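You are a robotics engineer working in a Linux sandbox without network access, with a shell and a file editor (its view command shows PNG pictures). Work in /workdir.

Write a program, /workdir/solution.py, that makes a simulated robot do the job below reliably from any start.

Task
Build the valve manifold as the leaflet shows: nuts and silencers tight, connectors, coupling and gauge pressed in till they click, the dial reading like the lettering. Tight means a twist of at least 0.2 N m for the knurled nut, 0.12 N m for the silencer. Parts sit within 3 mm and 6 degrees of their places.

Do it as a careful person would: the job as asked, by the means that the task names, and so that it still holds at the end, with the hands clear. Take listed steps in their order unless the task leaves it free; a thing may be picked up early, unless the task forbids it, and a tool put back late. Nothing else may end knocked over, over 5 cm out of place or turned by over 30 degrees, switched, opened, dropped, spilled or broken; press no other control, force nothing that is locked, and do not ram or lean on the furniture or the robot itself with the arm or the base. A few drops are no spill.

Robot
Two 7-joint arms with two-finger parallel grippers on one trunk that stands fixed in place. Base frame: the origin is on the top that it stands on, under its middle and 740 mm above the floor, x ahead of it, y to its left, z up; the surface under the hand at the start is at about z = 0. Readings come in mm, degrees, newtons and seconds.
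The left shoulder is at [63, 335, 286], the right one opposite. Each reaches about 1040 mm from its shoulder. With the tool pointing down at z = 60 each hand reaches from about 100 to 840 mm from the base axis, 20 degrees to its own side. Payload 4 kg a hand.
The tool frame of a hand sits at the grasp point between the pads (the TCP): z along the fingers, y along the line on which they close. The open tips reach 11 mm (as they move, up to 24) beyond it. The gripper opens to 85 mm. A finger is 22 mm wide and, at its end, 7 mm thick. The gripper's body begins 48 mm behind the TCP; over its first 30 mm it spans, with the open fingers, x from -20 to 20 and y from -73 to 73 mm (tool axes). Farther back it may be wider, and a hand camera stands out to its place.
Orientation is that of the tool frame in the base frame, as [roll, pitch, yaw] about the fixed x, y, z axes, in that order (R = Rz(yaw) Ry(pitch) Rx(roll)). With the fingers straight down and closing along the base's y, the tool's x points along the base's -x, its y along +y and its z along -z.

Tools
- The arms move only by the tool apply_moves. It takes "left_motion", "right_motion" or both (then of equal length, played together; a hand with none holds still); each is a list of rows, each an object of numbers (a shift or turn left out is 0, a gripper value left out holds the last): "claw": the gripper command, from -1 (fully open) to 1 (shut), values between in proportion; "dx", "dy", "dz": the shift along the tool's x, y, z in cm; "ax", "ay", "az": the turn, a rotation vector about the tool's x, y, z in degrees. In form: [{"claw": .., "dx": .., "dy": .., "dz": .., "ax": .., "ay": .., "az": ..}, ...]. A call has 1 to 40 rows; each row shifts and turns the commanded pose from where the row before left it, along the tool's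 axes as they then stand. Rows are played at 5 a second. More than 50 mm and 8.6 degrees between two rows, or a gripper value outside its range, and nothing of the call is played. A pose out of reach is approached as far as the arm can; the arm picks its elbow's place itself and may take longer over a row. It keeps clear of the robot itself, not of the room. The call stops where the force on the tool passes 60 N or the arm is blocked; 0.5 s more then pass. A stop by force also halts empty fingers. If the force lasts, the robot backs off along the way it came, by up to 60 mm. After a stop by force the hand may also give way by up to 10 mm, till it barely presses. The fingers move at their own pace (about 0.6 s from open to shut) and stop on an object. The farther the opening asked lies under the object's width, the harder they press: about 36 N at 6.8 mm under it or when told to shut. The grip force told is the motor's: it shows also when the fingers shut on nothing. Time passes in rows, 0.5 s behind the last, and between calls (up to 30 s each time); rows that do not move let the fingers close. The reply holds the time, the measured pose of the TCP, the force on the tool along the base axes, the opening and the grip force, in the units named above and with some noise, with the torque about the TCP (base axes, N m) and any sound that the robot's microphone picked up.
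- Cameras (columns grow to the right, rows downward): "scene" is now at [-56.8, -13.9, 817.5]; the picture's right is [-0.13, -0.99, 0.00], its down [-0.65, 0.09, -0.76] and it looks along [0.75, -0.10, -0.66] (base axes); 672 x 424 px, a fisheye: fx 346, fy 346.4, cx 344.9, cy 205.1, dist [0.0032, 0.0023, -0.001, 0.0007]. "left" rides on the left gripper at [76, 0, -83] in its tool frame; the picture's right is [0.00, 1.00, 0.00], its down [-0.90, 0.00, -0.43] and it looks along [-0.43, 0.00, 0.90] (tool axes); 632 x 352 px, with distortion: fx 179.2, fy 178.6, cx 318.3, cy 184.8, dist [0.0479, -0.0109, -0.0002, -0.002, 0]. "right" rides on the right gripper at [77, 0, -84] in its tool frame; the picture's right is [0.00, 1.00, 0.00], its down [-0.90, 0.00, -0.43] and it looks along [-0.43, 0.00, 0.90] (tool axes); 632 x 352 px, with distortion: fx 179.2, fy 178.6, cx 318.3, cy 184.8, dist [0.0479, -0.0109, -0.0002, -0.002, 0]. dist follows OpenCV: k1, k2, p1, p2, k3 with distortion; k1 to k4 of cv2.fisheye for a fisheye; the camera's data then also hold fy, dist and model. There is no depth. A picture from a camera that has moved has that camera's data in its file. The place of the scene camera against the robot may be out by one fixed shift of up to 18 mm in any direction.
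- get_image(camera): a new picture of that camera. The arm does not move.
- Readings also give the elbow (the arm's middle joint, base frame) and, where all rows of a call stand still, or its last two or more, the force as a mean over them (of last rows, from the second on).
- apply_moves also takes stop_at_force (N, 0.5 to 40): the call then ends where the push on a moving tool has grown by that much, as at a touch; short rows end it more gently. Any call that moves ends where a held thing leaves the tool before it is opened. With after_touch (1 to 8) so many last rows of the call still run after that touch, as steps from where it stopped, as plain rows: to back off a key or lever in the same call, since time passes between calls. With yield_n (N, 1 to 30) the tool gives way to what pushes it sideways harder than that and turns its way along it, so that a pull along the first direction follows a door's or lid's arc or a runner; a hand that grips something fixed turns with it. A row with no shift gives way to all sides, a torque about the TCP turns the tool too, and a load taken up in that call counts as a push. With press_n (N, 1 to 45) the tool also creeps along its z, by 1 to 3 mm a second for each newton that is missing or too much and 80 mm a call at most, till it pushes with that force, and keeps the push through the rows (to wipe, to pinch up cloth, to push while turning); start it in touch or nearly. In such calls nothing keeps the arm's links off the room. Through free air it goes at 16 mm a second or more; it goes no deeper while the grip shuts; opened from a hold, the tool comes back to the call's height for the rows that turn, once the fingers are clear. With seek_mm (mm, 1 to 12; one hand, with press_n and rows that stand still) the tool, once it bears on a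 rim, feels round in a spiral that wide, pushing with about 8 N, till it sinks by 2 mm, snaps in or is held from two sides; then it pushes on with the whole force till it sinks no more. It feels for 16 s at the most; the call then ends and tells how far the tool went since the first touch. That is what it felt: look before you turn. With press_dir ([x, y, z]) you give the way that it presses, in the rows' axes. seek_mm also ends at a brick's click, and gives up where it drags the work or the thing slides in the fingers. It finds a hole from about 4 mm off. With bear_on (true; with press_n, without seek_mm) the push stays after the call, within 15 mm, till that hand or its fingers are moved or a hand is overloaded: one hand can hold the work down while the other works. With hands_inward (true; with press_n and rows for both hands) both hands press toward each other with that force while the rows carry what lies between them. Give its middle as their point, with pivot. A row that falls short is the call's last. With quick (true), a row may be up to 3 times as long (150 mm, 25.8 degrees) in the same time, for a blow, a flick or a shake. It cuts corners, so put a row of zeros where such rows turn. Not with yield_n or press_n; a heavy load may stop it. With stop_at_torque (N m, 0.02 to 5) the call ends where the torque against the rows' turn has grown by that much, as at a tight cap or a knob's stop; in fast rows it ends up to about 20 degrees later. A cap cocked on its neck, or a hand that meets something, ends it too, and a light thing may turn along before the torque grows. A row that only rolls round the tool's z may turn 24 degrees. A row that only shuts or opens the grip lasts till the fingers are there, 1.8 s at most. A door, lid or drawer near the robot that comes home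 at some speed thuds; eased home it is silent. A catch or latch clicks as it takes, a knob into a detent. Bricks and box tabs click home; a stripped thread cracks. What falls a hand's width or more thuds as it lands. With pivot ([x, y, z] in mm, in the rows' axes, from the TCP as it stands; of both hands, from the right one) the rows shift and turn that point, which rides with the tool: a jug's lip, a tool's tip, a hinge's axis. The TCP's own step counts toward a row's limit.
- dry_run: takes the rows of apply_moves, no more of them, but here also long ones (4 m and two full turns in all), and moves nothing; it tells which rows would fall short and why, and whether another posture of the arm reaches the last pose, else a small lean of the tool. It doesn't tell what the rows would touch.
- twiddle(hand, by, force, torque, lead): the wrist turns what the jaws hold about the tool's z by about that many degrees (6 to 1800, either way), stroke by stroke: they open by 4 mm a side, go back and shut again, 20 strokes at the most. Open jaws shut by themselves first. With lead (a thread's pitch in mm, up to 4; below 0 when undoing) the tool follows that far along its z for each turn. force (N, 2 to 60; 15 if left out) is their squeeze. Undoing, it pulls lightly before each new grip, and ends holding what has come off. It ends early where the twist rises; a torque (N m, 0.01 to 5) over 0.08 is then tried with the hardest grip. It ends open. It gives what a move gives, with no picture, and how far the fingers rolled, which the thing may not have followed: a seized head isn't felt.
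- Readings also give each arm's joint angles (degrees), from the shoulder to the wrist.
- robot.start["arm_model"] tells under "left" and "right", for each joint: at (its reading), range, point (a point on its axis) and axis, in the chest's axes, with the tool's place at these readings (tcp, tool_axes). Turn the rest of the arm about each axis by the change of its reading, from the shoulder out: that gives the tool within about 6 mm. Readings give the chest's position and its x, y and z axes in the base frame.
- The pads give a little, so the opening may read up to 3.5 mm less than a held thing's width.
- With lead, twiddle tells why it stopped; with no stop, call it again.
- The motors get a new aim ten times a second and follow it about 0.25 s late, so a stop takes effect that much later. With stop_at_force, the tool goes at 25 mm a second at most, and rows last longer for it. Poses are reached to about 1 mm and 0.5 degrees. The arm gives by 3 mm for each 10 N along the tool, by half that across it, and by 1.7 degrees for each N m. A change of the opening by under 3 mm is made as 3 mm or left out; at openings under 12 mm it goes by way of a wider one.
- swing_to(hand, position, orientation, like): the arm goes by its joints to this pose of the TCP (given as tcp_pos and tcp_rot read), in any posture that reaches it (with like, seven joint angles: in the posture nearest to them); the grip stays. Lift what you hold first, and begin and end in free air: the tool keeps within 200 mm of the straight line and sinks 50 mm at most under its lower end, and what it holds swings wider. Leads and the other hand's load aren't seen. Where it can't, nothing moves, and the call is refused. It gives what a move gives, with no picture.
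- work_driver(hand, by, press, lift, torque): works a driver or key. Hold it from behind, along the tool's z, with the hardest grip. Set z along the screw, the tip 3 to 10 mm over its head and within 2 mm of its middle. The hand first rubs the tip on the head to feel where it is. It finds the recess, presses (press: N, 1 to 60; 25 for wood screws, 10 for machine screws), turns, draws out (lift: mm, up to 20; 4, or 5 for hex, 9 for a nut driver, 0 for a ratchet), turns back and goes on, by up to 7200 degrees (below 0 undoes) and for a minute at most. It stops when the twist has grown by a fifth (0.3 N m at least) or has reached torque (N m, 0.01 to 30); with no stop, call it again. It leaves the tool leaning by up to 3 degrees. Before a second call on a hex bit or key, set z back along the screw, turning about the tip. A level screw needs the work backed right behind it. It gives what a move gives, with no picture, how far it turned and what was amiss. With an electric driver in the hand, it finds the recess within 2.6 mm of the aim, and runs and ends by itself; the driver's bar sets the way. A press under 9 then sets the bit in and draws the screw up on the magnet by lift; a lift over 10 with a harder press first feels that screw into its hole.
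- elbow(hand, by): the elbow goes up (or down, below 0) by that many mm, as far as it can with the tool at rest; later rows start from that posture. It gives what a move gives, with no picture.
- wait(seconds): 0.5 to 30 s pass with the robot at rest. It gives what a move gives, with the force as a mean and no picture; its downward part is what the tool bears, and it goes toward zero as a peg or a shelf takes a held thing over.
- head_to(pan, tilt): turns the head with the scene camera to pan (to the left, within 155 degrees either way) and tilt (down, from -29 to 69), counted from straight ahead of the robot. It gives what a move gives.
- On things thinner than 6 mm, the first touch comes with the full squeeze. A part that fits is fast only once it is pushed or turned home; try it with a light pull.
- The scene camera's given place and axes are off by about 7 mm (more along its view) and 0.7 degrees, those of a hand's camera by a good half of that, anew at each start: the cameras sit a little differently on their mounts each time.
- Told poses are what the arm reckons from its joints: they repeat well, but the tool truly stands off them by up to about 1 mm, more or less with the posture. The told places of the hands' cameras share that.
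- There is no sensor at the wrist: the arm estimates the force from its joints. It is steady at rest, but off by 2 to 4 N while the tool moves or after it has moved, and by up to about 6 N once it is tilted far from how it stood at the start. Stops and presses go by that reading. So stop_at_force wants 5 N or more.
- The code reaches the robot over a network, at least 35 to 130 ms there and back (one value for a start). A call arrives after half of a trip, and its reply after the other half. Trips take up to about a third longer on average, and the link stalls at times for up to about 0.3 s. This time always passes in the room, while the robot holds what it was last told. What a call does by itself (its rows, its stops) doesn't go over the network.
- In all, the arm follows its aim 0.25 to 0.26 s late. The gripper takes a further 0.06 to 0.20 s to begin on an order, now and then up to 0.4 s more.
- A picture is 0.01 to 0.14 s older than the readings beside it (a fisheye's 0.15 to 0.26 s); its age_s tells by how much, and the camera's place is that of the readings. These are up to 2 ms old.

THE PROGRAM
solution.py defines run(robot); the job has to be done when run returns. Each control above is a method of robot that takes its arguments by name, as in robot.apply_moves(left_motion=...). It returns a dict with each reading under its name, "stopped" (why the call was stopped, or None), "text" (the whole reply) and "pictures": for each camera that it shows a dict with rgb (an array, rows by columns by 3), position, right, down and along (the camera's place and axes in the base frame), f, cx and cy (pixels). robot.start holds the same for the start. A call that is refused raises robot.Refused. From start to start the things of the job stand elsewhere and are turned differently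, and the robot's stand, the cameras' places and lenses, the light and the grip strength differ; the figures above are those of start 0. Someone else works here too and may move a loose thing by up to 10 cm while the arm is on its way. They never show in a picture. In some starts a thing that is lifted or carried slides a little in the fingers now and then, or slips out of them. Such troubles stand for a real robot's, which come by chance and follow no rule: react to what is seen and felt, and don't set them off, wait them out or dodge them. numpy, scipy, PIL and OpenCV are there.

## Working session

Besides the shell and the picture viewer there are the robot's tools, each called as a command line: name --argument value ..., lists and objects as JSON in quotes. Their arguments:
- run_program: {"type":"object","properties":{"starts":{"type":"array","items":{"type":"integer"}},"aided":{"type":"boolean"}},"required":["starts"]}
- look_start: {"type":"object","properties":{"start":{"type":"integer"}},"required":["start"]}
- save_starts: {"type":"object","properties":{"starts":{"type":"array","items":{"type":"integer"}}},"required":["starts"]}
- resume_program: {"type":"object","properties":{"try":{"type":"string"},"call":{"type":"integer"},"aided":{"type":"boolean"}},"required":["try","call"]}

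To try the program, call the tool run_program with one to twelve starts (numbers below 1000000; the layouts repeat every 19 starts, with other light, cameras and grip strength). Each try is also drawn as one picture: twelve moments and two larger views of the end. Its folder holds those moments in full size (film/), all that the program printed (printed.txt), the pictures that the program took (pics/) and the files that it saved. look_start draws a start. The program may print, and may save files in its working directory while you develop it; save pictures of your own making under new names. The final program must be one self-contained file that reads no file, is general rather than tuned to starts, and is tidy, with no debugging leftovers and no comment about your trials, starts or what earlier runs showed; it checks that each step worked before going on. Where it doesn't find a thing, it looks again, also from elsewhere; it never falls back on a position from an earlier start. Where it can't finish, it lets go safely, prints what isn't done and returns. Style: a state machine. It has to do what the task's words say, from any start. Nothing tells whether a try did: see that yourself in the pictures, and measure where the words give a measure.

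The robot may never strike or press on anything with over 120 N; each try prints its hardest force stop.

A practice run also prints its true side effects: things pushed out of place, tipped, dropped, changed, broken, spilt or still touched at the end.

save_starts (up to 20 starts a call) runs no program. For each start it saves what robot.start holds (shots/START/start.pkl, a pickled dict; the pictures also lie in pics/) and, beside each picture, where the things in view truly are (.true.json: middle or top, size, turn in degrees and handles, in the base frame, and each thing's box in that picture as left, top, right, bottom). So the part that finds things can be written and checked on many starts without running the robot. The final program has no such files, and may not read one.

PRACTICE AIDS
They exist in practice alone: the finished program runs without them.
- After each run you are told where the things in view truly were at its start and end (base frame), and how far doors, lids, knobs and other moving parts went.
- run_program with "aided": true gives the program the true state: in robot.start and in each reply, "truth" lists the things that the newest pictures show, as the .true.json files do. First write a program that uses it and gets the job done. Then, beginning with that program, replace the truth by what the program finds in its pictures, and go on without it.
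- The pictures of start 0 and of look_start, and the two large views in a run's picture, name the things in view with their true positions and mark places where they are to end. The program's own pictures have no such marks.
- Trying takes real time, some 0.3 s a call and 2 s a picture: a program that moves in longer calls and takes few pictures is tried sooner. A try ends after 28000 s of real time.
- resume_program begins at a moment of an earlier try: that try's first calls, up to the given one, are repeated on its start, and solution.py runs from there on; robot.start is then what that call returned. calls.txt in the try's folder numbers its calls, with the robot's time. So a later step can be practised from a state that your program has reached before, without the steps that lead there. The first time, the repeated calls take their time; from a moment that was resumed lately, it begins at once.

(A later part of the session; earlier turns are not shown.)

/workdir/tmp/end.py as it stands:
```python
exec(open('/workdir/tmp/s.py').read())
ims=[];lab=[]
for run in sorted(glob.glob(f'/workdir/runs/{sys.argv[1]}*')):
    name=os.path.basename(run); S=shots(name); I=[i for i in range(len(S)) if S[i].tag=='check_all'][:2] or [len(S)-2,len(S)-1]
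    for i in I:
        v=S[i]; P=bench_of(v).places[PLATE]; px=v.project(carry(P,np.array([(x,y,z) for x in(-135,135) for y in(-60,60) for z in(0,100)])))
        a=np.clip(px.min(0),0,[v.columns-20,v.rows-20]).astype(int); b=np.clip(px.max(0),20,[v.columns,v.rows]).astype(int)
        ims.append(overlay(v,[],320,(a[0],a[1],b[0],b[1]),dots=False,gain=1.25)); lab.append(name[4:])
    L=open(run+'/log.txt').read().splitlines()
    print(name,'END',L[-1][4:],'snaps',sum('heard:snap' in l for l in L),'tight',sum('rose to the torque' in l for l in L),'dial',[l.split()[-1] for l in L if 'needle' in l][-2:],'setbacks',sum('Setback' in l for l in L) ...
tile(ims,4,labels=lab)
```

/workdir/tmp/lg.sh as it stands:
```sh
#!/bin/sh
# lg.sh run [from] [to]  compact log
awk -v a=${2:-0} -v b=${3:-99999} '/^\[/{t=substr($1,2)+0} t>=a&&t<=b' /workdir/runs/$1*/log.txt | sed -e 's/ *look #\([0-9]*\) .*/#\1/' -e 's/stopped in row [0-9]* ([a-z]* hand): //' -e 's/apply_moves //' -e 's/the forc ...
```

run_program --starts '[105,106,107,108,109,110,111,112,113,114,117,119]'

```text
start 105: the program ran to its end; ended at 2594 s after 1272 calls; force stops 0; side effects: pressed on wallx- with the arm or base; picture: runs/031_start105/film.png
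truly, at the start (base frame, mm): valve manifold middle [371.0, 267.0, 49.0], turned 54.0 degrees; seal plate middle [613.0, 600.0, 31.0], turned -130.0 degrees; valve body middle [670.0, 552.0, 37.0], turned -130.0 degrees; solenoid coil middle [746.0, 490.0, 38.0], turned -130.0 degrees; seal plate middle [574.0, 553.0, 31.0], turned -130.0 degrees; valve body middle [631.0, 505.0, 37.0], turned -130.0 degrees; solenoid coil middle [707.0, 443.0, 38.0], turned -130.0 degrees; seal plate middle [535.0, 506.0, 31.0], turned -130.0 degrees; valve body middle [593.0, 458.0, 37.0], turned -130.0 degrees; solenoid coil middle [668.0, 396.0, 38.0], turned -130.0 degrees; knurled nut middle [200.0, 169.0, 29.0], turned 135.0 degrees; coil connector middle [247.0, 122.0, 31.0], turned -135.0 degrees; knurled nut middle [157.0, 126.0, 29.0], turned 135.0 degrees; coil connector middle [75.0, 41.0, 12.0], turned 157.0 degrees; knurled nut middle [114.0, 83.0, 29.0], turned 135.0 degrees; coil connector middle [99.0, -8.0, 12.0], turned -11.0 degrees
truly, at the end (base frame, mm): valve manifold middle [370.0, 267.0, 49.0], turned 54.0 degrees; valve body middle [356.0, 277.0, 46.0], turned 54.0 degrees; solenoid coil middle [330.0, 224.0, 70.0], turned 54.0 degrees; valve body middle [390.0, 324.0, 46.0], turned 53.0 degrees; solenoid coil middle [364.0, 271.0, 70.0], turned 54.0 degrees; seal plate middle [318.0, 233.0, 30.0], turned 54.0 degrees; valve body middle [322.0, 230.0, 46.0], turned 54.0 degrees; solenoid coil middle [398.0, 318.0, 70.0], turned 54.0 degrees; knurled nut middle [318.0, 233.0, 92.0], turned 50.0 degrees; coil connector middle [353.0, 208.0, 76.0], turned 54.0 degrees; knurled nut middle [386.0, 327.0, 92.0], turned -123.0 degrees; coil connector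 middle [387.0, 255.0, 76.0], turned 54.0 degrees; knurled nut middle [352.0, 280.0, 92.0], turned -143.0 degrees; coil connector middle [421.0, 302.0, 76.0], turned 54.0 degrees; silencer middle [281.0, 195.0, 42.0], turned -68.0 degrees; silencer middle [411.0, 375.0, 42.0], turned -158.0 degrees
 (left hand): the held thing left the tool; the commanded pose is now the measured one
t2031 Setback in carry: stopped (right hand): the held thing left the tool; the commanded pose is now the measured one
t2261 Setback in lift: stopped in row 4 (right hand): the held thing left the tool; the commanded pose is now the measured one
t2311 Setback in approach: stopped in row 4 (right hand): the arm was blocked (upper arm on something outside); the commanded pose is now the measured one
t2320 Setback in approach: stopped in row 4 (right hand): the arm was blocked (upper arm on something outside); the commanded pose is now the measured one
t2328 Setback in grasp: stopped in row 1 (right hand): the arm was blocked (upper arm on something outside); the commanded pose is now the measured one
t2337 Setback in approach: stopped in row 4 (right hand): the arm was blocked (upper arm on something outside); the commanded pose is now the measured one
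t2344 Setback in approach: stopped in row 4 (right hand): the arm was blocked (upper arm on something outside); the commanded pose is now the measured one
t2352 Setback in approach: stopped in row 4 (right hand): the arm was blocked (upper arm on something outside); the commanded pose is now the measured one
t2360 Setback in approach: stopped in row 4 (right hand): the arm was blocked (upper arm on something outside); the commanded pose is now the measured one
t2368 Setback in approach: stopped in row 4 (right hand): the arm was blocked (upper arm on something outside); the commanded pose is now the measured one
t2376 Setback in approach: stopped in row 4 (right hand): the arm was blocked (upper arm on something outside); the commanded pose is now the measured one
t2383 Setback in approach: stopped in row 4 (right hand): the arm was blocked (upper arm on something outside); the commanded pose is now the measured one
t2391 Setback in approach: stopped in row 4 (right hand): the arm was blocked (upper arm on something outside); the commanded pose is now the measured one
t2399 Setback in approach: stopped in row 4 (right hand): the arm was blocked (upper arm on something outside); the commanded pose is now the measured one
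t2408 Setback in approach: stopped in row 4 (right hand): the arm was blocked (upper arm on something outside); the commanded pose is now the measured one
t2416 Setback in approach: stopped in row 4 (right hand): the arm was blocked (upper arm on something outside); the commanded pose is now the measured one

start 106: the program ran to its end; ended at 2117 s after 1018 calls; force stops 0; side effects: none; picture: runs/031_start106/film.png
truly, at the start (base frame, mm): valve manifold middle [303.0, 263.0, 49.0], turned -26.0 degrees; seal plate middle [600.0, 601.0, 31.0], turned -120.0 degrees; valve body middle [664.0, 563.0, 37.0], turned -120.0 degrees; solenoid coil middle [749.0, 514.0, 38.0], turned -120.0 degrees; seal plate middle [569.0, 549.0, 31.0], turned -120.0 degrees; valve body middle [633.0, 511.0, 37.0], turned -120.0 degrees; solenoid coil middle [718.0, 461.0, 38.0], turned -120.0 degrees; seal plate middle [538.0, 496.0, 31.0], turned -120.0 degrees; valve body middle [602.0, 458.0, 37.0], turned -120.0 degrees; solenoid coil middle [687.0, 408.0, 38.0], turned -120.0 degrees; knurled nut middle [200.0, 169.0, 29.0], turned 135.0 degrees; coil connector middle [247.0, 122.0, 31.0], turned -135.0 degrees; knurled nut middle [157.0, 126.0, 29.0], turned 135.0 degrees; coil connector middle [248.0, -106.0, 12.0], turned -12.0 degrees; knurled nut middle [114.0, 83.0, 29.0], turned 135.0 degrees; coil connector middle [161.0, 36.0, 31.0], turned -135.0 degrees
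truly, at the end (base frame, mm): valve manifold middle [304.0, 264.0, 49.0], turned -27.0 degrees; seal plate middle [262.0, 310.0, 30.0], turned -26.0 degrees; valve body middle [260.0, 305.0, 46.0], turned -27.0 degrees; solenoid coil middle [358.0, 244.0, 70.0], turned -27.0 degrees; seal plate middle [314.0, 283.0, 30.0], turned -27.0 degrees; valve body middle [312.0, 279.0, 46.0], turned -27.0 degrees; solenoid coil middle [255.0, 297.0, 70.0], turned -27.0 degrees; seal plate middle [365.0, 257.0, 30.0], turned -27.0 degrees; valve body middle [363.0, 253.0, 46.0], turned -27.0 degrees; solenoid coil middle [307.0, 271.0, 70.0], turned -27.0 degrees; knurled nut middle [314.0, 284.0, 92.0], turned 91.0 degrees; coil connector middle [242.0, 272.0, 76.0], turned -27.0 degrees; knurled nut middle [262.0, 310.0, 92.0], turned 134.0 degrees; coil connector middle [345.0, 219.0, 76.0], turned -27.0 degrees; knurled nut middle [365.0, 258.0, 92.0], turned -157.0 degrees; coil connector middle [294.0, 246.0, 76.0], turned -27.0 degrees

start 107: the program ran to its end; ended at 2089 s after 1097 calls; force stops 0; side effects: none; picture: runs/031_start107/film.png
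truly, at the start (base frame, mm): valve manifold middle [390.0, 401.0, 49.0], turned -178.0 degrees; seal plate middle [660.0, 623.0, 31.0], turned -129.0 degrees; valve body middle [718.0, 575.0, 37.0], turned -129.0 degrees; solenoid coil middle [794.0, 514.0, 38.0], turned -129.0 degrees; seal plate middle [621.0, 575.0, 31.0], turned -129.0 degrees; valve body middle [679.0, 528.0, 37.0], turned -129.0 degrees; solenoid coil middle [755.0, 466.0, 38.0], turned -129.0 degrees; seal plate middle [583.0, 528.0, 31.0], turned -129.0 degrees; valve body middle [641.0, 481.0, 37.0], turned -129.0 degrees; solenoid coil middle [717.0, 419.0, 38.0], turned -129.0 degrees; knurled nut middle [200.0, 169.0, 29.0], turned 135.0 degrees; coil connector middle [280.0, 162.0, 12.0], turned -126.0 degrees; knurled nut middle [157.0, 126.0, 29.0], turned 135.0 degrees; coil connector middle [204.0, 79.0, 31.0], turned -135.0 degrees; knurled nut middle [114.0, 83.0, 29.0], turned 135.0 degrees; coil connector middle [161.0, 36.0, 31.0], turned -135.0 degrees
truly, at the end (base frame, mm): valve manifold middle [389.0, 401.0, 49.0], turned -177.0 degrees; seal plate middle [331.0, 377.0, 30.0], turned -177.0 degrees; valve body middle [331.0, 381.0, 46.0], turned -178.0 degrees; solenoid coil middle [331.0, 391.0, 70.0], turned -178.0 degrees; valve body middle [447.0, 387.0, 46.0], turned -177.0 degrees; solenoid coil middle [447.0, 396.0, 70.0], turned -178.0 degrees; seal plate middle [390.0, 379.0, 30.0], turned -177.0 degrees; valve body middle [389.0, 384.0, 46.0], turned -177.0 degrees; solenoid coil middle [389.0, 394.0, 70.0], turned -178.0 degrees; knurled nut middle [448.0, 381.0, 92.0], turned 104.0 degrees; coil connector middle [330.0, 419.0, 76.0], turned -178.0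 degrees; knurled nut middle [390.0, 379.0, 92.0], turned 178.0 degrees; coil connector middle [446.0, 424.0, 76.0], turned -178.0 degrees; knurled nut middle [332.0, 376.0, 92.0], turned -146.0 degrees; coil connector middle [388.0, 422.0, 76.0], turned -178.0 degrees; silencer middle [279.0, 366.0, 42.0], turned 23.0 degrees

start 108: the program ran to its end; ended at 2411 s after 1175 calls; force stops 0; side effects: none; picture: runs/031_start108/film.png
truly, at the start (base frame, mm): valve manifold middle [392.0, 247.0, 49.0], turned -54.0 degrees; seal plate middle [625.0, 544.0, 31.0], turned -160.0 degrees; valve body middle [651.0, 474.0, 37.0], turned -160.0 degrees; solenoid coil middle [685.0, 382.0, 38.0], turned -160.0 degrees; seal plate middle [568.0, 523.0, 31.0], turned -160.0 degrees; valve body middle [594.0, 452.0, 37.0], turned -160.0 degrees; solenoid coil middle [628.0, 360.0, 38.0], turned -160.0 degrees; seal plate middle [511.0, 502.0, 31.0], turned -160.0 degrees; valve body middle [537.0, 431.0, 37.0], turned -160.0 degrees; solenoid coil middle [571.0, 339.0, 38.0], turned -160.0 degrees; knurled nut middle [200.0, 169.0, 29.0], turned 135.0 degrees; coil connector middle [364.0, 77.0, 12.0], turned 53.0 degrees; knurled nut middle [157.0, 126.0, 29.0], turned 135.0 degrees; coil connector middle [204.0, 79.0, 31.0], turned -135.0 degrees; knurled nut middle [114.0, 83.0, 29.0], turned 135.0 degrees; coil connector middle [232.0, -107.0, 12.0], turned -79.0 degrees
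truly, at the end (base frame, mm): valve manifold middle [392.0, 247.0, 49.0], turned -54.0 degrees; seal plate middle [409.0, 260.0, 30.0], turned -55.0 degrees; valve body middle [372.0, 304.0, 46.0], turned -54.0 degrees; solenoid coil middle [364.0, 298.0, 70.0], turned -54.0 degrees; seal plate middle [443.0, 213.0, 30.0], turned -54.0 degrees; valve body middle [405.0, 257.0, 46.0], turned -55.0 degrees; solenoid coil middle [397.0, 251.0, 70.0], turned -55.0 degrees; valve body middle [439.0, 210.0, 46.0], turned -54.0 degrees; solenoid coil middle [431.0, 204.0, 70.0], turned -55.0 degrees; knurled nut middle [443.0, 213.0, 92.0], turned 15.0 degrees; coil connector middle [341.0, 282.0, 76.0], turned -54.0 degrees; knurled nut middle [376.0, 307.0, 92.0], turned 153.0 degrees; coil connector middle [408.0, 188.0, 76.0], turned -55.0 degrees; knurled nut middle [409.0, 260.0, 92.0], turned -168.0 degrees; coil connector middle [374.0, 236.0, 76.0], turned -55.0 degrees; silencer middle [481.0, 174.0, 42.0], turned 170.0 degrees
t176 Setback in carry: there is no free way
t512 Setback in carry: stopped (left hand): the held thing left the tool; the commanded pose is now the measured one

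start 109: the program ran to its end; ended at 1851 s after 916 calls; force stops 0; side effects: none; picture: runs/031_start109/film.png
truly, at the start (base frame, mm): valve manifold middle [323.0, -195.0, 49.0], turned -19.0 degrees; seal plate middle [226.0, 188.0, 31.0], turned -95.0 degrees; valve body middle [301.0, 182.0, 37.0], turned -95.0 degrees; solenoid coil middle [399.0, 173.0, 38.0], turned -95.0 degrees; seal plate middle [221.0, 127.0, 31.0], turned -95.0 degrees; valve body middle [296.0, 121.0, 37.0], turned -95.0 degrees; solenoid coil middle [393.0, 112.0, 38.0], turned -95.0 degrees; seal plate middle [216.0, 67.0, 31.0], turned -95.0 degrees; valve body middle [290.0, 60.0, 37.0], turned -95.0 degrees; solenoid coil middle [388.0, 52.0, 38.0], turned -95.0 degrees; knurled nut middle [213.0, -340.0, 29.0], turned 178.0 degrees; coil connector middle [279.0, -343.0, 31.0], turned -92.0 degrees; knurled nut middle [210.0, -401.0, 29.0], turned 178.0 degrees; coil connector middle [276.0, -404.0, 31.0], turned -92.0 degrees; coil connector middle [274.0, -465.0, 31.0], turned -92.0 degrees; silencer middle [279.0, -539.0, 11.0], turned 145.0 degrees
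truly, at the end (base frame, mm): valve manifold middle [323.0, -195.0, 49.0], turned -19.0 degrees; valve body middle [274.0, -160.0, 46.0], turned -19.0 degrees; solenoid coil middle [271.0, -169.0, 70.0], turned -19.0 degrees; seal plate middle [331.0, -174.0, 30.0], turned -19.0 degrees; valve body middle [384.0, -197.0, 46.0], turned -19.0 degrees; solenoid coil middle [325.0, -187.0, 70.0], turned -19.0 degrees; seal plate middle [385.0, -193.0, 30.0], turned -18.0 degrees; valve body middle [329.0, -178.0, 46.0], turned -19.0 degrees; solenoid coil middle [381.0, -207.0, 70.0], turned -19.0 degrees; knurled nut middle [385.0, -193.0, 92.0], turned 20.0 degrees; coil connector middle [372.0, -233.0, 76.0], turned -19.0 degrees; knurled nut middle [276.0, -155.0, 92.0], turned -50.0 degrees; coil connector middle [263.0, -195.0, 76.0], turned -19.0 degrees; knurled nut middle [330.0, -174.0, 92.0], turned 152.0 degrees; coil connector middle [316.0, -214.0, 76.0], turned -19.0 degrees; silencer middle [228.0, -130.0, 42.0], turned -103.0 degrees

start 110: the program ran to its end; ended at 2481 s after 1219 calls; force stops 0; side effects: none; picture: runs/031_start110/film.png
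truly, at the start (base frame, mm): valve manifold middle [456.0, 332.0, 49.0], turned -91.0 degrees; seal plate middle [641.0, 609.0, 31.0], turned -127.0 degrees; valve body middle [701.0, 564.0, 37.0], turned -127.0 degrees; solenoid coil middle [779.0, 505.0, 38.0], turned -127.0 degrees; seal plate middle [604.0, 560.0, 31.0], turned -127.0 degrees; valve body middle [664.0, 515.0, 37.0], turned -127.0 degrees; solenoid coil middle [743.0, 456.0, 38.0], turned -127.0 degrees; seal plate middle [567.0, 511.0, 31.0], turned -127.0 degrees; valve body middle [628.0, 466.0, 37.0], turned -127.0 degrees; solenoid coil middle [706.0, 408.0, 38.0], turned -127.0 degrees; knurled nut middle [200.0, 169.0, 29.0], turned 135.0 degrees; coil connector middle [141.0, -20.0, 12.0], turned -147.0 degrees; knurled nut middle [157.0, 126.0, 29.0], turned 135.0 degrees; coil connector middle [372.0, 78.0, 12.0], turned -146.0 degrees; knurled nut middle [114.0, 83.0, 29.0], turned 135.0 degrees; coil connector middle [161.0, 36.0, 31.0], turned -135.0 degrees
truly, at the end (base frame, mm): valve manifold middle [455.0, 333.0, 49.0], turned -92.0 degrees; seal plate middle [479.0, 390.0, 30.0], turned -92.0 degrees; solenoid coil middle [462.0, 333.0, 70.0], turned -92.0 degrees; valve body middle [472.0, 332.0, 46.0], turned -91.0 degrees; solenoid coil middle [464.0, 390.0, 70.0], turned -92.0 degrees; valve body middle [473.0, 390.0, 46.0], turned -92.0 degrees; solenoid coil middle [460.0, 275.0, 70.0], turned -92.0 degrees; knurled nut middle [475.0, 274.0, 92.0], turned 177.0 degrees; coil connector middle [434.0, 334.0, 76.0], turned -92.0 degrees; knurled nut middle [477.0, 332.0, 92.0], turned 154.0 degrees; coil connector middle [436.0, 391.0, 76.0], turned -92.0 degrees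; knurled nut middle [478.0, 390.0, 92.0], turned 142.0 degrees; coil connector middle [432.0, 276.0, 76.0], turned -92.0 degrees; silencer middle [481.0, 221.0, 42.0], turned -84.0 degrees; silencer middle [488.0, 443.0, 42.0], turned 35.0 degrees; air coupling middle [422.0, 228.0, 34.0], turned 162.0 degrees

start 111: the program ran to its end; ended at 4248 s after 1986 calls; force stops 0; side effects: none; picture: runs/031_start111/film.png
truly, at the start (base frame, mm): valve manifold middle [235.0, 35.0, 49.0], turned -107.0 degrees; seal plate middle [253.0, 420.0, 31.0], turned -108.0 degrees; valve body middle [325.0, 398.0, 37.0], turned -108.0 degrees; solenoid coil middle [418.0, 368.0, 38.0], turned -108.0 degrees; seal plate middle [235.0, 362.0, 31.0], turned -108.0 degrees; valve body middle [306.0, 339.0, 37.0], turned -108.0 degrees; solenoid coil middle [400.0, 310.0, 38.0], turned -108.0 degrees; seal plate middle [216.0, 304.0, 31.0], turned -108.0 degrees; valve body middle [288.0, 281.0, 37.0], turned -108.0 degrees; solenoid coil middle [381.0, 252.0, 38.0], turned -108.0 degrees; knurled nut middle [227.0, -267.0, 29.0], turned -176.0 degrees; coil connector middle [293.0, -263.0, 31.0], turned -86.0 degrees; knurled nut middle [232.0, -328.0, 29.0], turned -176.0 degrees; coil connector middle [297.0, -323.0, 31.0], turned -86.0 degrees; knurled nut middle [236.0, -389.0, 29.0], turned -176.0 degrees; coil connector middle [301.0, -384.0, 31.0], turned -86.0 degrees
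truly, at the end (base frame, mm): valve manifold middle [235.0, 35.0, 49.0], turned -106.0 degrees; seal plate middle [239.0, -28.0, 30.0], turned -106.0 degrees; solenoid coil middle [226.0, -23.0, 70.0], turned -107.0 degrees; valve body middle [251.0, 30.0, 46.0], turned -106.0 degrees; solenoid coil middle [242.0, 33.0, 70.0], turned -107.0 degrees; valve body middle [235.0, -25.0, 46.0], turned -107.0 degrees; solenoid coil middle [258.0, 88.0, 70.0], turned -107.0 degrees; knurled nut middle [272.0, 84.0, 92.0], turned -105.0 degrees; coil connector middle [58.0, -108.0, 12.0], turned -102.0 degrees; knurled nut middle [256.0, 28.0, 92.0], turned -79.0 degrees; coil connector middle [198.0, -15.0, 76.0], turned -107.0 degrees; knurled nut middle [239.0, -27.0, 92.0], turned -114.0 degrees; coil connector middle [215.0, 41.0, 76.0], turned -107.0 degrees; silencer middle [232.0, -80.0, 42.0], turned -41.0 degrees; silencer middle [295.0, 133.0, 42.0], turned -135.0 degrees; air coupling middle [373.0, -380.0, 28.0], turned -176.0 degrees
t1577 Setback in carry: stopped (left hand): the held thing left the tool; the commanded pose is now the measured one
t4248 Not done: 1 x connector
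t4248 Not done: 1 x gauge
t4248 Not done: 1 x coupling

start 112: the program ran to its end; ended at 2148 s after 1046 calls; force stops 0; side effects: none; picture: runs/031_start112/film.png
truly, at the start (base frame, mm): valve manifold middle [249.0, 51.0, 49.0], turned -161.0 degrees; seal plate middle [169.0, 416.0, 31.0], turned -81.0 degrees; valve body middle [243.0, 427.0, 37.0], turned -81.0 degrees; solenoid coil middle [340.0, 442.0, 38.0], turned -81.0 degrees; seal plate middle [178.0, 356.0, 31.0], turned -81.0 degrees; valve body middle [253.0, 367.0, 37.0], turned -81.0 degrees; solenoid coil middle [349.0, 382.0, 38.0], turned -81.0 degrees; seal plate middle [188.0, 295.0, 31.0], turned -81.0 degrees; valve body middle [262.0, 307.0, 37.0], turned -81.0 degrees; solenoid coil middle [359.0, 322.0, 38.0], turned -81.0 degrees; knurled nut middle [172.0, -189.0, 29.0], turned 180.0 degrees; coil connector middle [281.0, -114.0, 12.0], turned 178.0 degrees; knurled nut middle [172.0, -250.0, 29.0], turned 180.0 degrees; coil connector middle [340.0, -395.0, 12.0], turned -26.0 degrees; knurled nut middle [172.0, -311.0, 29.0], turned 180.0 degrees; coil connector middle [238.0, -311.0, 31.0], turned -90.0 degrees
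truly, at the end (base frame, mm): valve manifold middle [248.0, 51.0, 49.0], turned -162.0 degrees; valve body middle [309.0, 52.0, 46.0], turned -163.0 degrees; solenoid coil middle [196.0, 26.0, 70.0], turned -162.0 degrees; valve body middle [254.0, 34.0, 46.0], turned -162.0 degrees; solenoid coil middle [251.0, 44.0, 70.0], turned -162.0 degrees; valve body middle [199.0, 16.0, 46.0], turned -162.0 degrees; solenoid coil middle [306.0, 61.0, 70.0], turned -162.0 degrees; knurled nut middle [310.0, 48.0, 92.0], turned -97.0 degrees; coil connector middle [242.0, 70.0, 76.0], turned -162.0 degrees; knurled nut middle [255.0, 30.0, 92.0], turned -74.0 degrees; coil connector middle [297.0, 88.0, 76.0], turned -162.0 degrees; knurled nut middle [200.0, 12.0, 92.0], turned -82.0 degrees; coil connector middle [187.0, 53.0, 76.0], turned -162.0 degrees; silencer middle [152.0, -13.0, 42.0], turned 170.0 degrees; silencer middle [363.0, 57.0, 42.0], turned -10.0 degrees; air coupling middle [139.0, 46.0, 34.0], turned 91.0 degrees
t588 Setback in grasp: the arm does not get to the seal plate
t1863 Setback in carry: stopped (left hand): the held thing left the tool; the commanded pose is now the measured one

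start 113: the program ran to its end; ended at 2120 s after 1081 calls; force stops 0; side effects: none; picture: runs/031_start113/film.png
truly, at the start (base frame, mm): valve manifold middle [383.0, 312.0, 49.0], turned 172.0 degrees; seal plate middle [649.0, 590.0, 31.0], turned -153.0 degrees; valve body middle [683.0, 524.0, 37.0], turned -153.0 degrees; solenoid coil middle [728.0, 436.0, 38.0], turned -153.0 degrees; seal plate middle [595.0, 562.0, 31.0], turned -153.0 degrees; valve body middle [629.0, 495.0, 37.0], turned -153.0 degrees; solenoid coil middle [674.0, 408.0, 38.0], turned -153.0 degrees; seal plate middle [540.0, 534.0, 31.0], turned -153.0 degrees; valve body middle [575.0, 467.0, 37.0], turned -153.0 degrees; solenoid coil middle [620.0, 380.0, 38.0], turned -153.0 degrees; knurled nut middle [207.0, 175.0, 29.0], turned 138.0 degrees; coil connector middle [325.0, 139.0, 12.0], turned -130.0 degrees; knurled nut middle [166.0, 130.0, 29.0], turned 138.0 degrees; coil connector middle [407.0, 34.0, 12.0], turned 120.0 degrees; knurled nut middle [126.0, 85.0, 29.0], turned 138.0 degrees; coil connector middle [175.0, 41.0, 31.0], turned -132.0 degrees
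truly, at the end (base frame, mm): valve manifold middle [382.0, 312.0, 49.0], turned 172.0 degrees; valve body middle [322.0, 303.0, 46.0], turned 172.0 degrees; solenoid coil middle [324.0, 313.0, 70.0], turned 171.0 degrees; valve body middle [437.0, 287.0, 46.0], turned 172.0 degrees; solenoid coil middle [381.0, 304.0, 70.0], turned 172.0 degrees; seal plate middle [322.0, 298.0, 30.0], turned 171.0 degrees; valve body middle [379.0, 295.0, 46.0], turned 172.0 degrees; solenoid coil middle [438.0, 296.0, 70.0], turned 172.0 degrees; knurled nut middle [322.0, 298.0, 92.0], turned 94.0 degrees; coil connector middle [329.0, 340.0, 76.0], turned 171.0 degrees; knurled nut middle [436.0, 282.0, 92.0], turned 165.0 degrees; coil connector middle [443.0, 324.0, 76.0], turned 172.0 degrees; knurled nut middle [379.0, 290.0, 92.0], turned 122.0 degrees; coil connector middle [386.0, 333.0, 76.0], turned 172.0 degrees; silencer middle [268.0, 298.0, 42.0], turned -20.0 degrees; silencer middle [488.0, 266.0, 42.0], turned 132.0 degrees
t513 Setback in lift: stopped in row 1 (right hand): the held thing left the tool; the commanded pose is now the measured one

start 114: the program ran to its end; ended at 2449 s after 1168 calls; force stops 0; side effects: none; picture: runs/031_start114/film.png
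truly, at the start (base frame, mm): valve manifold middle [320.0, -192.0, 49.0], turned 3.0 degrees; seal plate middle [227.0, 262.0, 31.0], turned -88.0 degrees; valve body middle [302.0, 264.0, 37.0], turned -88.0 degrees; solenoid coil middle [400.0, 267.0, 38.0], turned -88.0 degrees; seal plate middle [229.0, 201.0, 31.0], turned -88.0 degrees; valve body middle [304.0, 203.0, 37.0], turned -88.0 degrees; solenoid coil middle [402.0, 206.0, 38.0], turned -88.0 degrees; seal plate middle [231.0, 140.0, 31.0], turned -88.0 degrees; valve body middle [306.0, 142.0, 37.0], turned -88.0 degrees; solenoid coil middle [404.0, 145.0, 38.0], turned -88.0 degrees; knurled nut middle [222.0, -339.0, 29.0], turned 180.0 degrees; coil connector middle [374.0, -508.0, 12.0], turned 4.0 degrees; knurled nut middle [222.0, -400.0, 29.0], turned 180.0 degrees; coil connector middle [175.0, -392.0, 12.0], turned -92.0 degrees; knurled nut middle [222.0, -461.0, 29.0], turned 180.0 degrees; coil connector middle [288.0, -461.0, 31.0], turned -90.0 degrees
truly, at the end (base frame, mm): valve manifold middle [315.0, -191.0, 49.0], turned 4.0 degrees; valve body middle [256.0, -178.0, 46.0], turned 3.0 degrees; solenoid coil middle [256.0, -188.0, 70.0], turned 2.0 degrees; valve body middle [371.0, -170.0, 46.0], turned 4.0 degrees; solenoid coil middle [315.0, -184.0, 70.0], turned 4.0 degrees; valve body middle [314.0, -174.0, 46.0], turned 4.0 degrees; solenoid coil middle [372.0, -180.0, 70.0], turned 4.0 degrees; knurled nut middle [256.0, -173.0, 92.0], turned 176.0 degrees; coil connector middle [316.0, -212.0, 77.0], turned 4.0 degrees; knurled nut middle [314.0, -169.0, 92.0], turned -73.0 degrees; coil connector middle [257.0, -216.0, 76.0], turned 2.0 degrees; knurled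 nut middle [371.0, -165.0, 92.0], turned 130.0 degrees; coil connector middle [374.0, -208.0, 76.0], turned 4.0 degrees; silencer middle [202.0, -169.0, 42.0], turned 66.0 degrees; silencer middle [424.0, -154.0, 42.0], turned -21.0 degrees; air coupling middle [422.0, -215.0, 35.0], turned -161.0 degrees
t925 Setback in carry: stopped (right hand): the held thing left the tool; the commanded pose is now the measured one

start 117: the program ran to its end; ended at 1917 s after 1026 calls; force stops 0; side effects: none; picture: runs/031_start117/film.png
truly, at the start (base frame, mm): valve manifold middle [259.0, -194.0, 49.0], turned -48.0 degrees; seal plate middle [216.0, 178.0, 31.0], turned -80.0 degrees; valve body middle [289.0, 192.0, 37.0], turned -80.0 degrees; solenoid coil middle [386.0, 210.0, 38.0], turned -80.0 degrees; seal plate middle [227.0, 118.0, 31.0], turned -80.0 degrees; valve body middle [300.0, 132.0, 37.0], turned -80.0 degrees; solenoid coil middle [397.0, 150.0, 38.0], turned -80.0 degrees; seal plate middle [238.0, 58.0, 31.0], turned -80.0 degrees; valve body middle [311.0, 72.0, 37.0], turned -80.0 degrees; solenoid coil middle [408.0, 90.0, 38.0], turned -80.0 degrees; knurled nut middle [222.0, -439.0, 29.0], turned 180.0 degrees; coil connector middle [462.0, -400.0, 12.0], turned 159.0 degrees; knurled nut middle [222.0, -500.0, 29.0], turned 180.0 degrees; coil connector middle [288.0, -500.0, 31.0], turned -90.0 degrees; knurled nut middle [222.0, -561.0, 29.0], turned 180.0 degrees; coil connector middle [288.0, -561.0, 31.0], turned -90.0 degrees
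truly, at the end (base frame, mm): valve manifold middle [259.0, -194.0, 49.0], turned -47.0 degrees; seal plate middle [314.0, -222.0, 30.0], turned -48.0 degrees; valve body middle [233.0, -139.0, 46.0], turned -48.0 degrees; solenoid coil middle [226.0, -146.0, 70.0], turned -48.0 degrees; seal plate middle [275.0, -179.0, 30.0], turned -47.0 degrees; valve body middle [272.0, -182.0, 46.0], turned -47.0 degrees; solenoid coil middle [265.0, -189.0, 70.0], turned -48.0 degrees; seal plate middle [237.0, -137.0, 30.0], turned -48.0 degrees; valve body middle [311.0, -226.0, 46.0], turned -47.0 degrees; solenoid coil middle [304.0, -232.0, 70.0], turned -48.0 degrees; knurled nut middle [236.0, -136.0, 92.0], turned -156.0 degrees; coil connector middle [205.0, -165.0, 77.0], turned -48.0 degrees; knurled nut middle [276.0, -179.0, 92.0], turned -131.0 degrees; coil connector middle [244.0, -208.0, 76.0], turned -48.0 degrees; knurled nut middle [315.0, -222.0, 92.0], turned -79.0 degrees; coil connector middle [284.0, -251.0, 76.0], turned -48.0 degrees

start 119: the program ran to its end; ended at 2271 s after 1106 calls; force stops 0; side effects: none; picture: runs/031_start119/film.png
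truly, at the start (base frame, mm): valve manifold middle [224.0, 46.0, 49.0], turned -128.0 degrees; seal plate middle [185.0, 464.0, 31.0], turned -94.0 degrees; valve body middle [259.0, 459.0, 37.0], turned -94.0 degrees; solenoid coil middle [357.0, 452.0, 38.0], turned -94.0 degrees; seal plate middle [181.0, 403.0, 31.0], turned -94.0 degrees; valve body middle [256.0, 398.0, 37.0], turned -94.0 degrees; solenoid coil middle [353.0, 392.0, 38.0], turned -94.0 degrees; seal plate middle [177.0, 342.0, 31.0], turned -94.0 degrees; valve body middle [252.0, 337.0, 37.0], turned -94.0 degrees; solenoid coil middle [349.0, 331.0, 38.0], turned -94.0 degrees; knurled nut middle [172.0, -189.0, 29.0], turned 180.0 degrees; coil connector middle [238.0, -189.0, 31.0], turned -90.0 degrees; knurled nut middle [172.0, -250.0, 29.0], turned 180.0 degrees; coil connector middle [445.0, -202.0, 12.0], turned 123.0 degrees; knurled nut middle [172.0, -311.0, 29.0], turned 180.0 degrees; coil connector middle [445.0, -331.0, 12.0], turned -66.0 degrees
truly, at the end (base frame, mm): valve manifold middle [224.0, 46.0, 49.0], turned -128.0 degrees; seal plate middle [241.0, 32.0, 30.0], turned -128.0 degrees; valve body middle [274.0, 81.0, 46.0], turned -129.0 degrees; solenoid coil middle [266.0, 87.0, 70.0], turned -128.0 degrees; seal plate middle [206.0, -14.0, 30.0], turned -127.0 degrees; valve body middle [237.0, 35.0, 46.0], turned -128.0 degrees; solenoid coil middle [230.0, 41.0, 70.0], turned -128.0 degrees; seal plate middle [277.0, 78.0, 30.0], turned -129.0 degrees; valve body middle [202.0, -11.0, 46.0], turned -128.0 degrees; solenoid coil middle [194.0, -4.0, 70.0], turned -128.0 degrees; knurled nut middle [206.0, -13.0, 92.0], turned 170.0 degrees; coil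 connector middle [172.0, 13.0, 76.0], turned -128.0 degrees; knurled nut middle [277.0, 78.0, 92.0], turned 63.0 degrees; coil connector middle [208.0, 58.0, 76.0], turned -128.0 degrees; knurled nut middle [242.0, 32.0, 92.0], turned 51.0 degrees; coil connector middle [243.0, 104.0, 76.0], turned -128.0 degrees
t1772 Setback in carry: stopped (left hand): the held thing left the tool; the commanded pose is now the measured one
```

```bash
cd /workdir && python tmp/end.py 031; W=240 tmp/lg.sh 031_start105 1880 2345; grep -m6 -E '^   (wall|leaflet|manifold|tray)' runs/031_start105/log.txt
```

```text
031_start105 END 2594.3 snaps 5 tight 5 dial ['0.0', '0.0'] setbacks 17 backoff 0 rethink 2 search 4 flip 1 thud 1
031_start106 END 2116.8 snaps 5 tight 5 dial ['-1.0', '0.0'] setbacks 0 backoff 1 rethink 2 search 0 flip 0 thud 0
031_start107 END 2089.0 snaps 5 tight 5 dial ['0.0', '0.0'] setbacks 0 backoff 0 rethink 4 search 0 flip 0 thud 0
031_start108 END 2411.1 snaps 5 tight 5 dial ['0.0', '0.0'] setbacks 2 backoff 1 rethink 2 search 1 flip 0 thud 0
031_start109 END 1851.3 snaps 5 tight 5 dial ['0.0', '1.0'] setbacks 0 backoff 0 rethink 0 search 0 flip 0 thud 0
031_start110 END 2481.2 snaps 5 tight 5 dial ['0.0', '0.0'] setbacks 0 backoff 4 rethink 6 search 0 flip 0 thud 0
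031_start111 END 4247.9 snaps 2 tight 5 dial [] setbacks 1 backoff 0 rethink 0 search 2 flip 1 thud 1
031_start112 END 2148.0 snaps 5 tight 5 dial ['0.0', '-1.0'] setbacks 2 backoff 2 rethink 4 search 1 flip 0 thud 1
031_start113 END 2120.2 snaps 5 tight 5 dial ['-1.0', '0.0'] setbacks 1 backoff 0 rethink 5 search 1 flip 0 thud 0
031_start114 END 2448.7 snaps 5 tight 5 dial ['0.0', '-4.0'] setbacks 1 backoff 1 rethink 2 search 1 flip 0 thud 1
031_start117 END 1917.3 snaps 5 tight 5 dial ['0.0', '0.0'] setbacks 0 backoff 1 rethink 4 search 0 flip 0 thud 0
031_start119 END 2271.0 snaps 5 tight 5 dial ['1.0', '0.0'] setbacks 1 backoff 4 rethink 5 search 1 flip 0 thud 1
[1882s release| add connector p[414.7 305.8 66.1] yaw54.1 tilt0.0 placed|#133
[1886s verify| refit plate m0.75 d[0.1 0 0. ]| standing connector c0.4 m0.77 [0.1 -0.1 0. 0.2 0.1 -0.3]| -> HOME
[1886s choose| PLAN right c158 w38 table | lean15^ sl0 op10 at[89. 54. 12.] | lean15^ sl0 op14 at[264. -230. 12.] cpu13
[1886s approach|#134| part c1.9 m0.61 [0. 0. -1.4 -0.4 0 0. ]| faith77|#135| part c1.0 m0.41 [0. -0.1 0 -0.5 0. 0. ]| identify connector c1.0 m0.41 M0.60 p[89.6 55.6 12. ] yaw16.7 tilt90.0| faith114
[1920s grasp| feel short-0.2 miss[-0.1 -0.4] | grip 38.9
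[1930s carry|#136| hold [0.4 0.5 0.2 -1. -0.2 0.1] | faith3
[1934s insert|#137| hold [0.1 0.8 0.1 -0.4 0 0. ] | faith92 FLIP
[1940s rethink
[1940s carry|#138| hold [0.4 -0.8 -0.3 1.8 1. -0.2] | faith189
[1942s insert|#139| hold [0.3 0.1 -0.1 1. 0.5 -0.1] | faith301| c892 z29.3 w38.3 stop:force | feel short2.1 miss[-0.1 -0.2] h0.4
[1949s release| add connector p[251. -226.8 12. ] yaw180.0 tilt90.0 loose|#140
[1954s choose| PLAN right c101 w38 table | lean30v sl0 op14 at[251. -227. 12.] | lean30v sl0 op14 at[270. -224. 12.] cpu20
[1954s approach|#141| part c1.3 m0.87 [0 0.9 0 0.7 0 0 ]| faith352|#142| part c0.7 m0.88 [0 0.2 0.1 0.2 0 0 ]| faith396
[1987s grasp| feel short-0.4 miss[-0.5 0.6] | grip 38.0
[1996s carry|#143| hold [-0.1 0.5 0. 0 0.5 0 ] | faith500
[2000s insert|#144| hold [0.3 0 0. -0.3 -0.1 0 ] | faith604| feel short2.5 miss[0.2 0.1] h0.1
[2006s release| add connector p[270.4 -224.4 12. ] yaw-60.0 tilt90.0 loose|#145
[2011s choose| PLAN right c50 w38 pocket | lean45v sl0 op14 at[270. -224. 12.] | lean45^ sl0 op14 at[251. 117. 22.] cpu0
[2011s approach|#146| part c2.0 m0.85 [0 -0.2 0.8 0.1 0 0 ]| faith668|#147| part c1.4 m0.77 [0 0.3 0 0.8 0 0 ]| faith724
[2017s grasp| feel short0.3 miss[-0.5 0.2] | grip 38.3
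[2026s carry| c938 swing_to {} z148.6 w0.0 stop:stopped (right hand): the held thing left the tool; the commanded pose |!! Setback in carry: stopped (right hand): the held thing left the tool; the commanded pose is now the measured one
[2031s recover
[2031s search|#148|#149| refit tings m0.95 d[-1.3 -0.7 0 ]| identify connector c2.4 m0.70 M2.69 p[65.2 122.7 12. ] yaw161.3 tilt90.0| identify connector c2.5 m0.03 M2.35 p[-58.3 317.1 9. ] yaw-23.1 tilt0.0| add connector p[65.2 122.7 12. ] 
[2044s examine|#150|#151| identify connector c2.0 m0.82 M2.66 p[65.6 122.6 12. ] yaw-52.1 tilt90.0| add connector p[65.6 122.6 12. ] yaw-52.1 tilt90.0 loose| faith38| faith100
[2060s choose| PLAN right c79 w38 table | lean0^ sl0 op14 at[66. 123. 12.] | lean0v sl0 op14 at[364. -210. 12.] cpu18
[2060s approach|#152| part c2.4 m0.92 [0. -0.3 -0.1 0.2 0 0. ]| faith157|#153| part c2.4 m0.85 [0. 0. 0.1 -0.1 0. 0. ]| faith235
[2087s grasp| feel short-0.6 miss[0.1 0.2] | grip 38.3
[2096s carry|#154| hold [-1.2 0.1 -0.3 0.1 -0.1 -0.1] | faith349
[2101s insert|#155| hold [0 0.1 0.1 0.9 0 -0.2] | faith468| c974 z27.9 w38.0 stop:force | feel short1.2 miss[0.2 0.3] h-0.0
[2108s release| add connector p[364.4 -210.4 12. ] yaw150.0 tilt90.0 loose|#156
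[2113s choose| PLAN right c59 w38 pocket | lean45v sl0 op14 at[364. -210. 12.] | lean45^ sl0 op14 at[166. 32. 22.] cpu1
[2113s approach|#157| part c1.3 m0.84 [0 -0.9 -0.1 0.1 0 0. ]| faith533|#158| part c1.6 m0.85 [0 0. -0.1 0.2 0. 0. ]| faith588
[2123s grasp| feel short0.4 miss[0.3 -0.7] | grip 38.0
[2132s carry|#159| hold [-3.8 0.2 3.4 0.4 0.3 0 ] | faith729| refit tings m1.00 d[0. -0.1 0 ]
[2143s rethink
[2143s carry|#160| hold [0.1 -0.2 0 0.3 0. 0 ] | faith872
[2145s insert|#161| hold [0.3 0. 0.2 -0.1 1.1 0. ] | faith1014| feel short-0.5 miss[0.3 0.1] h-2.3
[2151s release| add connector p[166.1 32.6 21.9] yaw-135.1 tilt0.0 placed|#162
[2156s verify| standing connector c1.9 m0.83 [-0.2 -0.3 -0.9 0.3 -0.2 -0.4]| -> standing
[2156s choose| PLAN right c21 w24 seat | lean0^ sl0 op14 at[166. 33. 21.] | lean0^ sl0 op14 at[381. 259. 66.] cpu1
[2156s approach|#163| part c1.2 m0.83 [-0.1 -0.3 0. 0. 0. 0.4]| faith1096|#164| part c0.6 m0.79 [0.3 -0.1 0 0 0 -0.9]| faith1208
[2176s grasp| feel short-0.7 miss[-0.4 -0.5] | grip 24.1
[2185s carry|#165| hold [-0.2 0.5 0 0.2 -0.3 0.1] | faith1315| refit plate m0.82 d[1. -0.3 0. ]
[2196s insert|#166| hold [0.1 0 0 0.2 0.2 0. ] | faith1428| refit plate m0.75 d[0.1 0 0 ]| c1032 z101.5 w24.1 stop:force | feel short9.8 miss[1.2 0. ] h7.5
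[2202s press| c1033 {'press_n': 28.0, 'seek_mm': 4} z93.5 w24.1 stop:it sank and bears again, or is held fro heard:snap | pressed h-0.5 off[1.4 -0.3]
[2208s release| add connector p[381.7 259.6 66.1] yaw54.2 tilt0.0 placed|#167
[2212s verify| standing connector c0.7 m0.71 [0.1 -0.1 -0.1 0.4 0.1 0.4]| -> HOME
[2212s examine|#168|#169| identify gauge c2.2 m0.89 M3.42 p[306.9 -70. 14. ] yaw-0.2 tilt0.0| add gauge p[306.9 -70. 14. ] yaw-0.2 tilt0.0 loose
[2226s choose| PLAN right c15 w40 seat | lean0v sl0 op14 at[307. -70. 14.] | lean0v sl0 op14 at[333. 165. 28.] cpu2
[2226s approach|#170| part c2.2 m0.82 [0.1 -0.1 0. 0 0.5 0 ]| needle None|#171| part c2.1 m0.81 [0 -0.1 0.1 0.2 -0.3 0.1]| needle 85.0
[2239s choose| PLAN right c13 w40 seat | lean0^ sl0 op14 at[307. -70. 14.] | lean0v sl0 op14 at[333. 165. 28.] cpu2
[2239s approach|#172| part c2.5 m0.81 [0.2 0.3 -0.2 0.1 0.5 0 ]| needle 1.0|#173| part c2.5 m0.85 [0 0.3 -0.2 0.7 -0.8 0 ]| needle -1.0
[2250s grasp| feel short-0.5 miss[0.3 0.5] | grip 39.6
[2256s lift| c1066 {} z168.9 w0.0 stop:the held thing left the tool; the comma heard:thud |!! Setback in lift: the held thing left the tool; the commanded pose is now the measured one
[2261s recover
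[2261s search|#174|#175| identify gauge c0.1 m0.07 M0.16 p[345.6 -256.2 14.4] yaw-167.9 tilt25.0| identify gauge c0.8 m0.39 M0.77 p[468.3 -109.1 10.5] yaw-8.5 tilt48.8| identify gauge c0.1 m0.08 M0.15 p[351.1 -255.3 14.4] yaw-155.1 tilt25.0
[2272s examine|#176|#177| identify gauge c0.6 m0.61 M1.04 p[461.6 -103.4 12.1] yaw-12.1 tilt50.0| add gauge p[461.6 -103.4 12.1] yaw-12.1 tilt50.0 loose
[2297s choose| PLAN right c56 w40 pocket | lean27^ sl23 op14 at[462. -103. 12.] | lean30v sl0 op14 at[299. -15. 22.] cpu2
[2297s approach|#178| part c0.9 m0.62 [0.1 0. 0.1 -0.3 0.8 0. ]| c1088 {} z95.0 w54.5 stop:the arm was blocked (upper arm on somet |!! Setback in approach: the arm was blocked (upper arm on something outside); the commanded pose is now the 
[2311s recover
[2313s choose| PLAN right c54 w40 pocket | lean28^ sl23 op14 at[461. -103. 12.] | lean30v sl0 op14 at[299. -15. 22.] cpu2
[2313s approach|#179| part c1.1 m0.66 [-1.1 0.3 0.1 -0.7 -1.5 0. ]| c1094 {} z89.8 w54.5 stop:the arm was blocked (upper arm on somet |!! Setback in approach: the arm was blocked (upper arm on something outside); the commanded pose is now t
[2320s recover
[2321s choose| PLAN right c55 w40 pocket | lean27^ sl22 op14 at[463. -104. 12.] | lean30v sl0 op14 at[299. -15. 22.] cpu2
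[2321s approach|#180| part c1.1 m0.69 [-1. -0.1 -0.4 0.3 -1.1 0.1]|#181| part c1.0 m0.62 [-0.6 0.1 -0.2 -0.2 0.5 0 ]
[2327s grasp| c1103 {} z80.3 w54.5 stop:the arm was blocked (upper arm on somet |!! Setback in grasp: the arm was blocked (upper arm on something outside); the commanded pose is now the measured one
[2328s recover
[2330s choose| PLAN right c54 w40 pocket | lean27^ sl22 op14 at[464. -103. 13.] | lean30v sl0 op14 at[299. -15. 22.] cpu2
[2330s approach|#182| part c1.1 m0.65 [0.1 0 -0.2 0.1 0.1 0.1]| c1109 {} z81.3 w54.5 stop:the arm was blocked (upper arm on somet |!! Setback in approach: the arm was blocked (upper arm on something outside); the commanded pose is now the m
[2337s recover
[2338s choose| PLAN right c55 w40 pocket | lean27^ sl22 op14 at[464. -103. 12.] | lean30v sl0 op14 at[299. -15. 22.] cpu2
[2338s approach|#183| part c1.1 m0.67 [0. 0. -0.1 -0.3 0 0.1]| c1115 {} z81.4 w54.5 stop:the arm was blocked (upper arm on somet |!! Setback in approach: the arm was blocked (upper arm on something outside); the commanded pose is now the me
[2344s recover
   leaflet p[527.2 111.6   0. ] yaw-131.5 tilt0.0
   tray of valve parts p[648.9 490.1  -0. ] yaw-129.5 tilt0.0
   manifold plate p[370.  266.7  -0. ] yaw54.2 tilt0.0
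   tray of fittings p[229.1  52.6  -0. ] yaw-135.1 tilt0.0
   wall p[696.8 -61.1   0. ] yaw-135.5 tilt0.0
```

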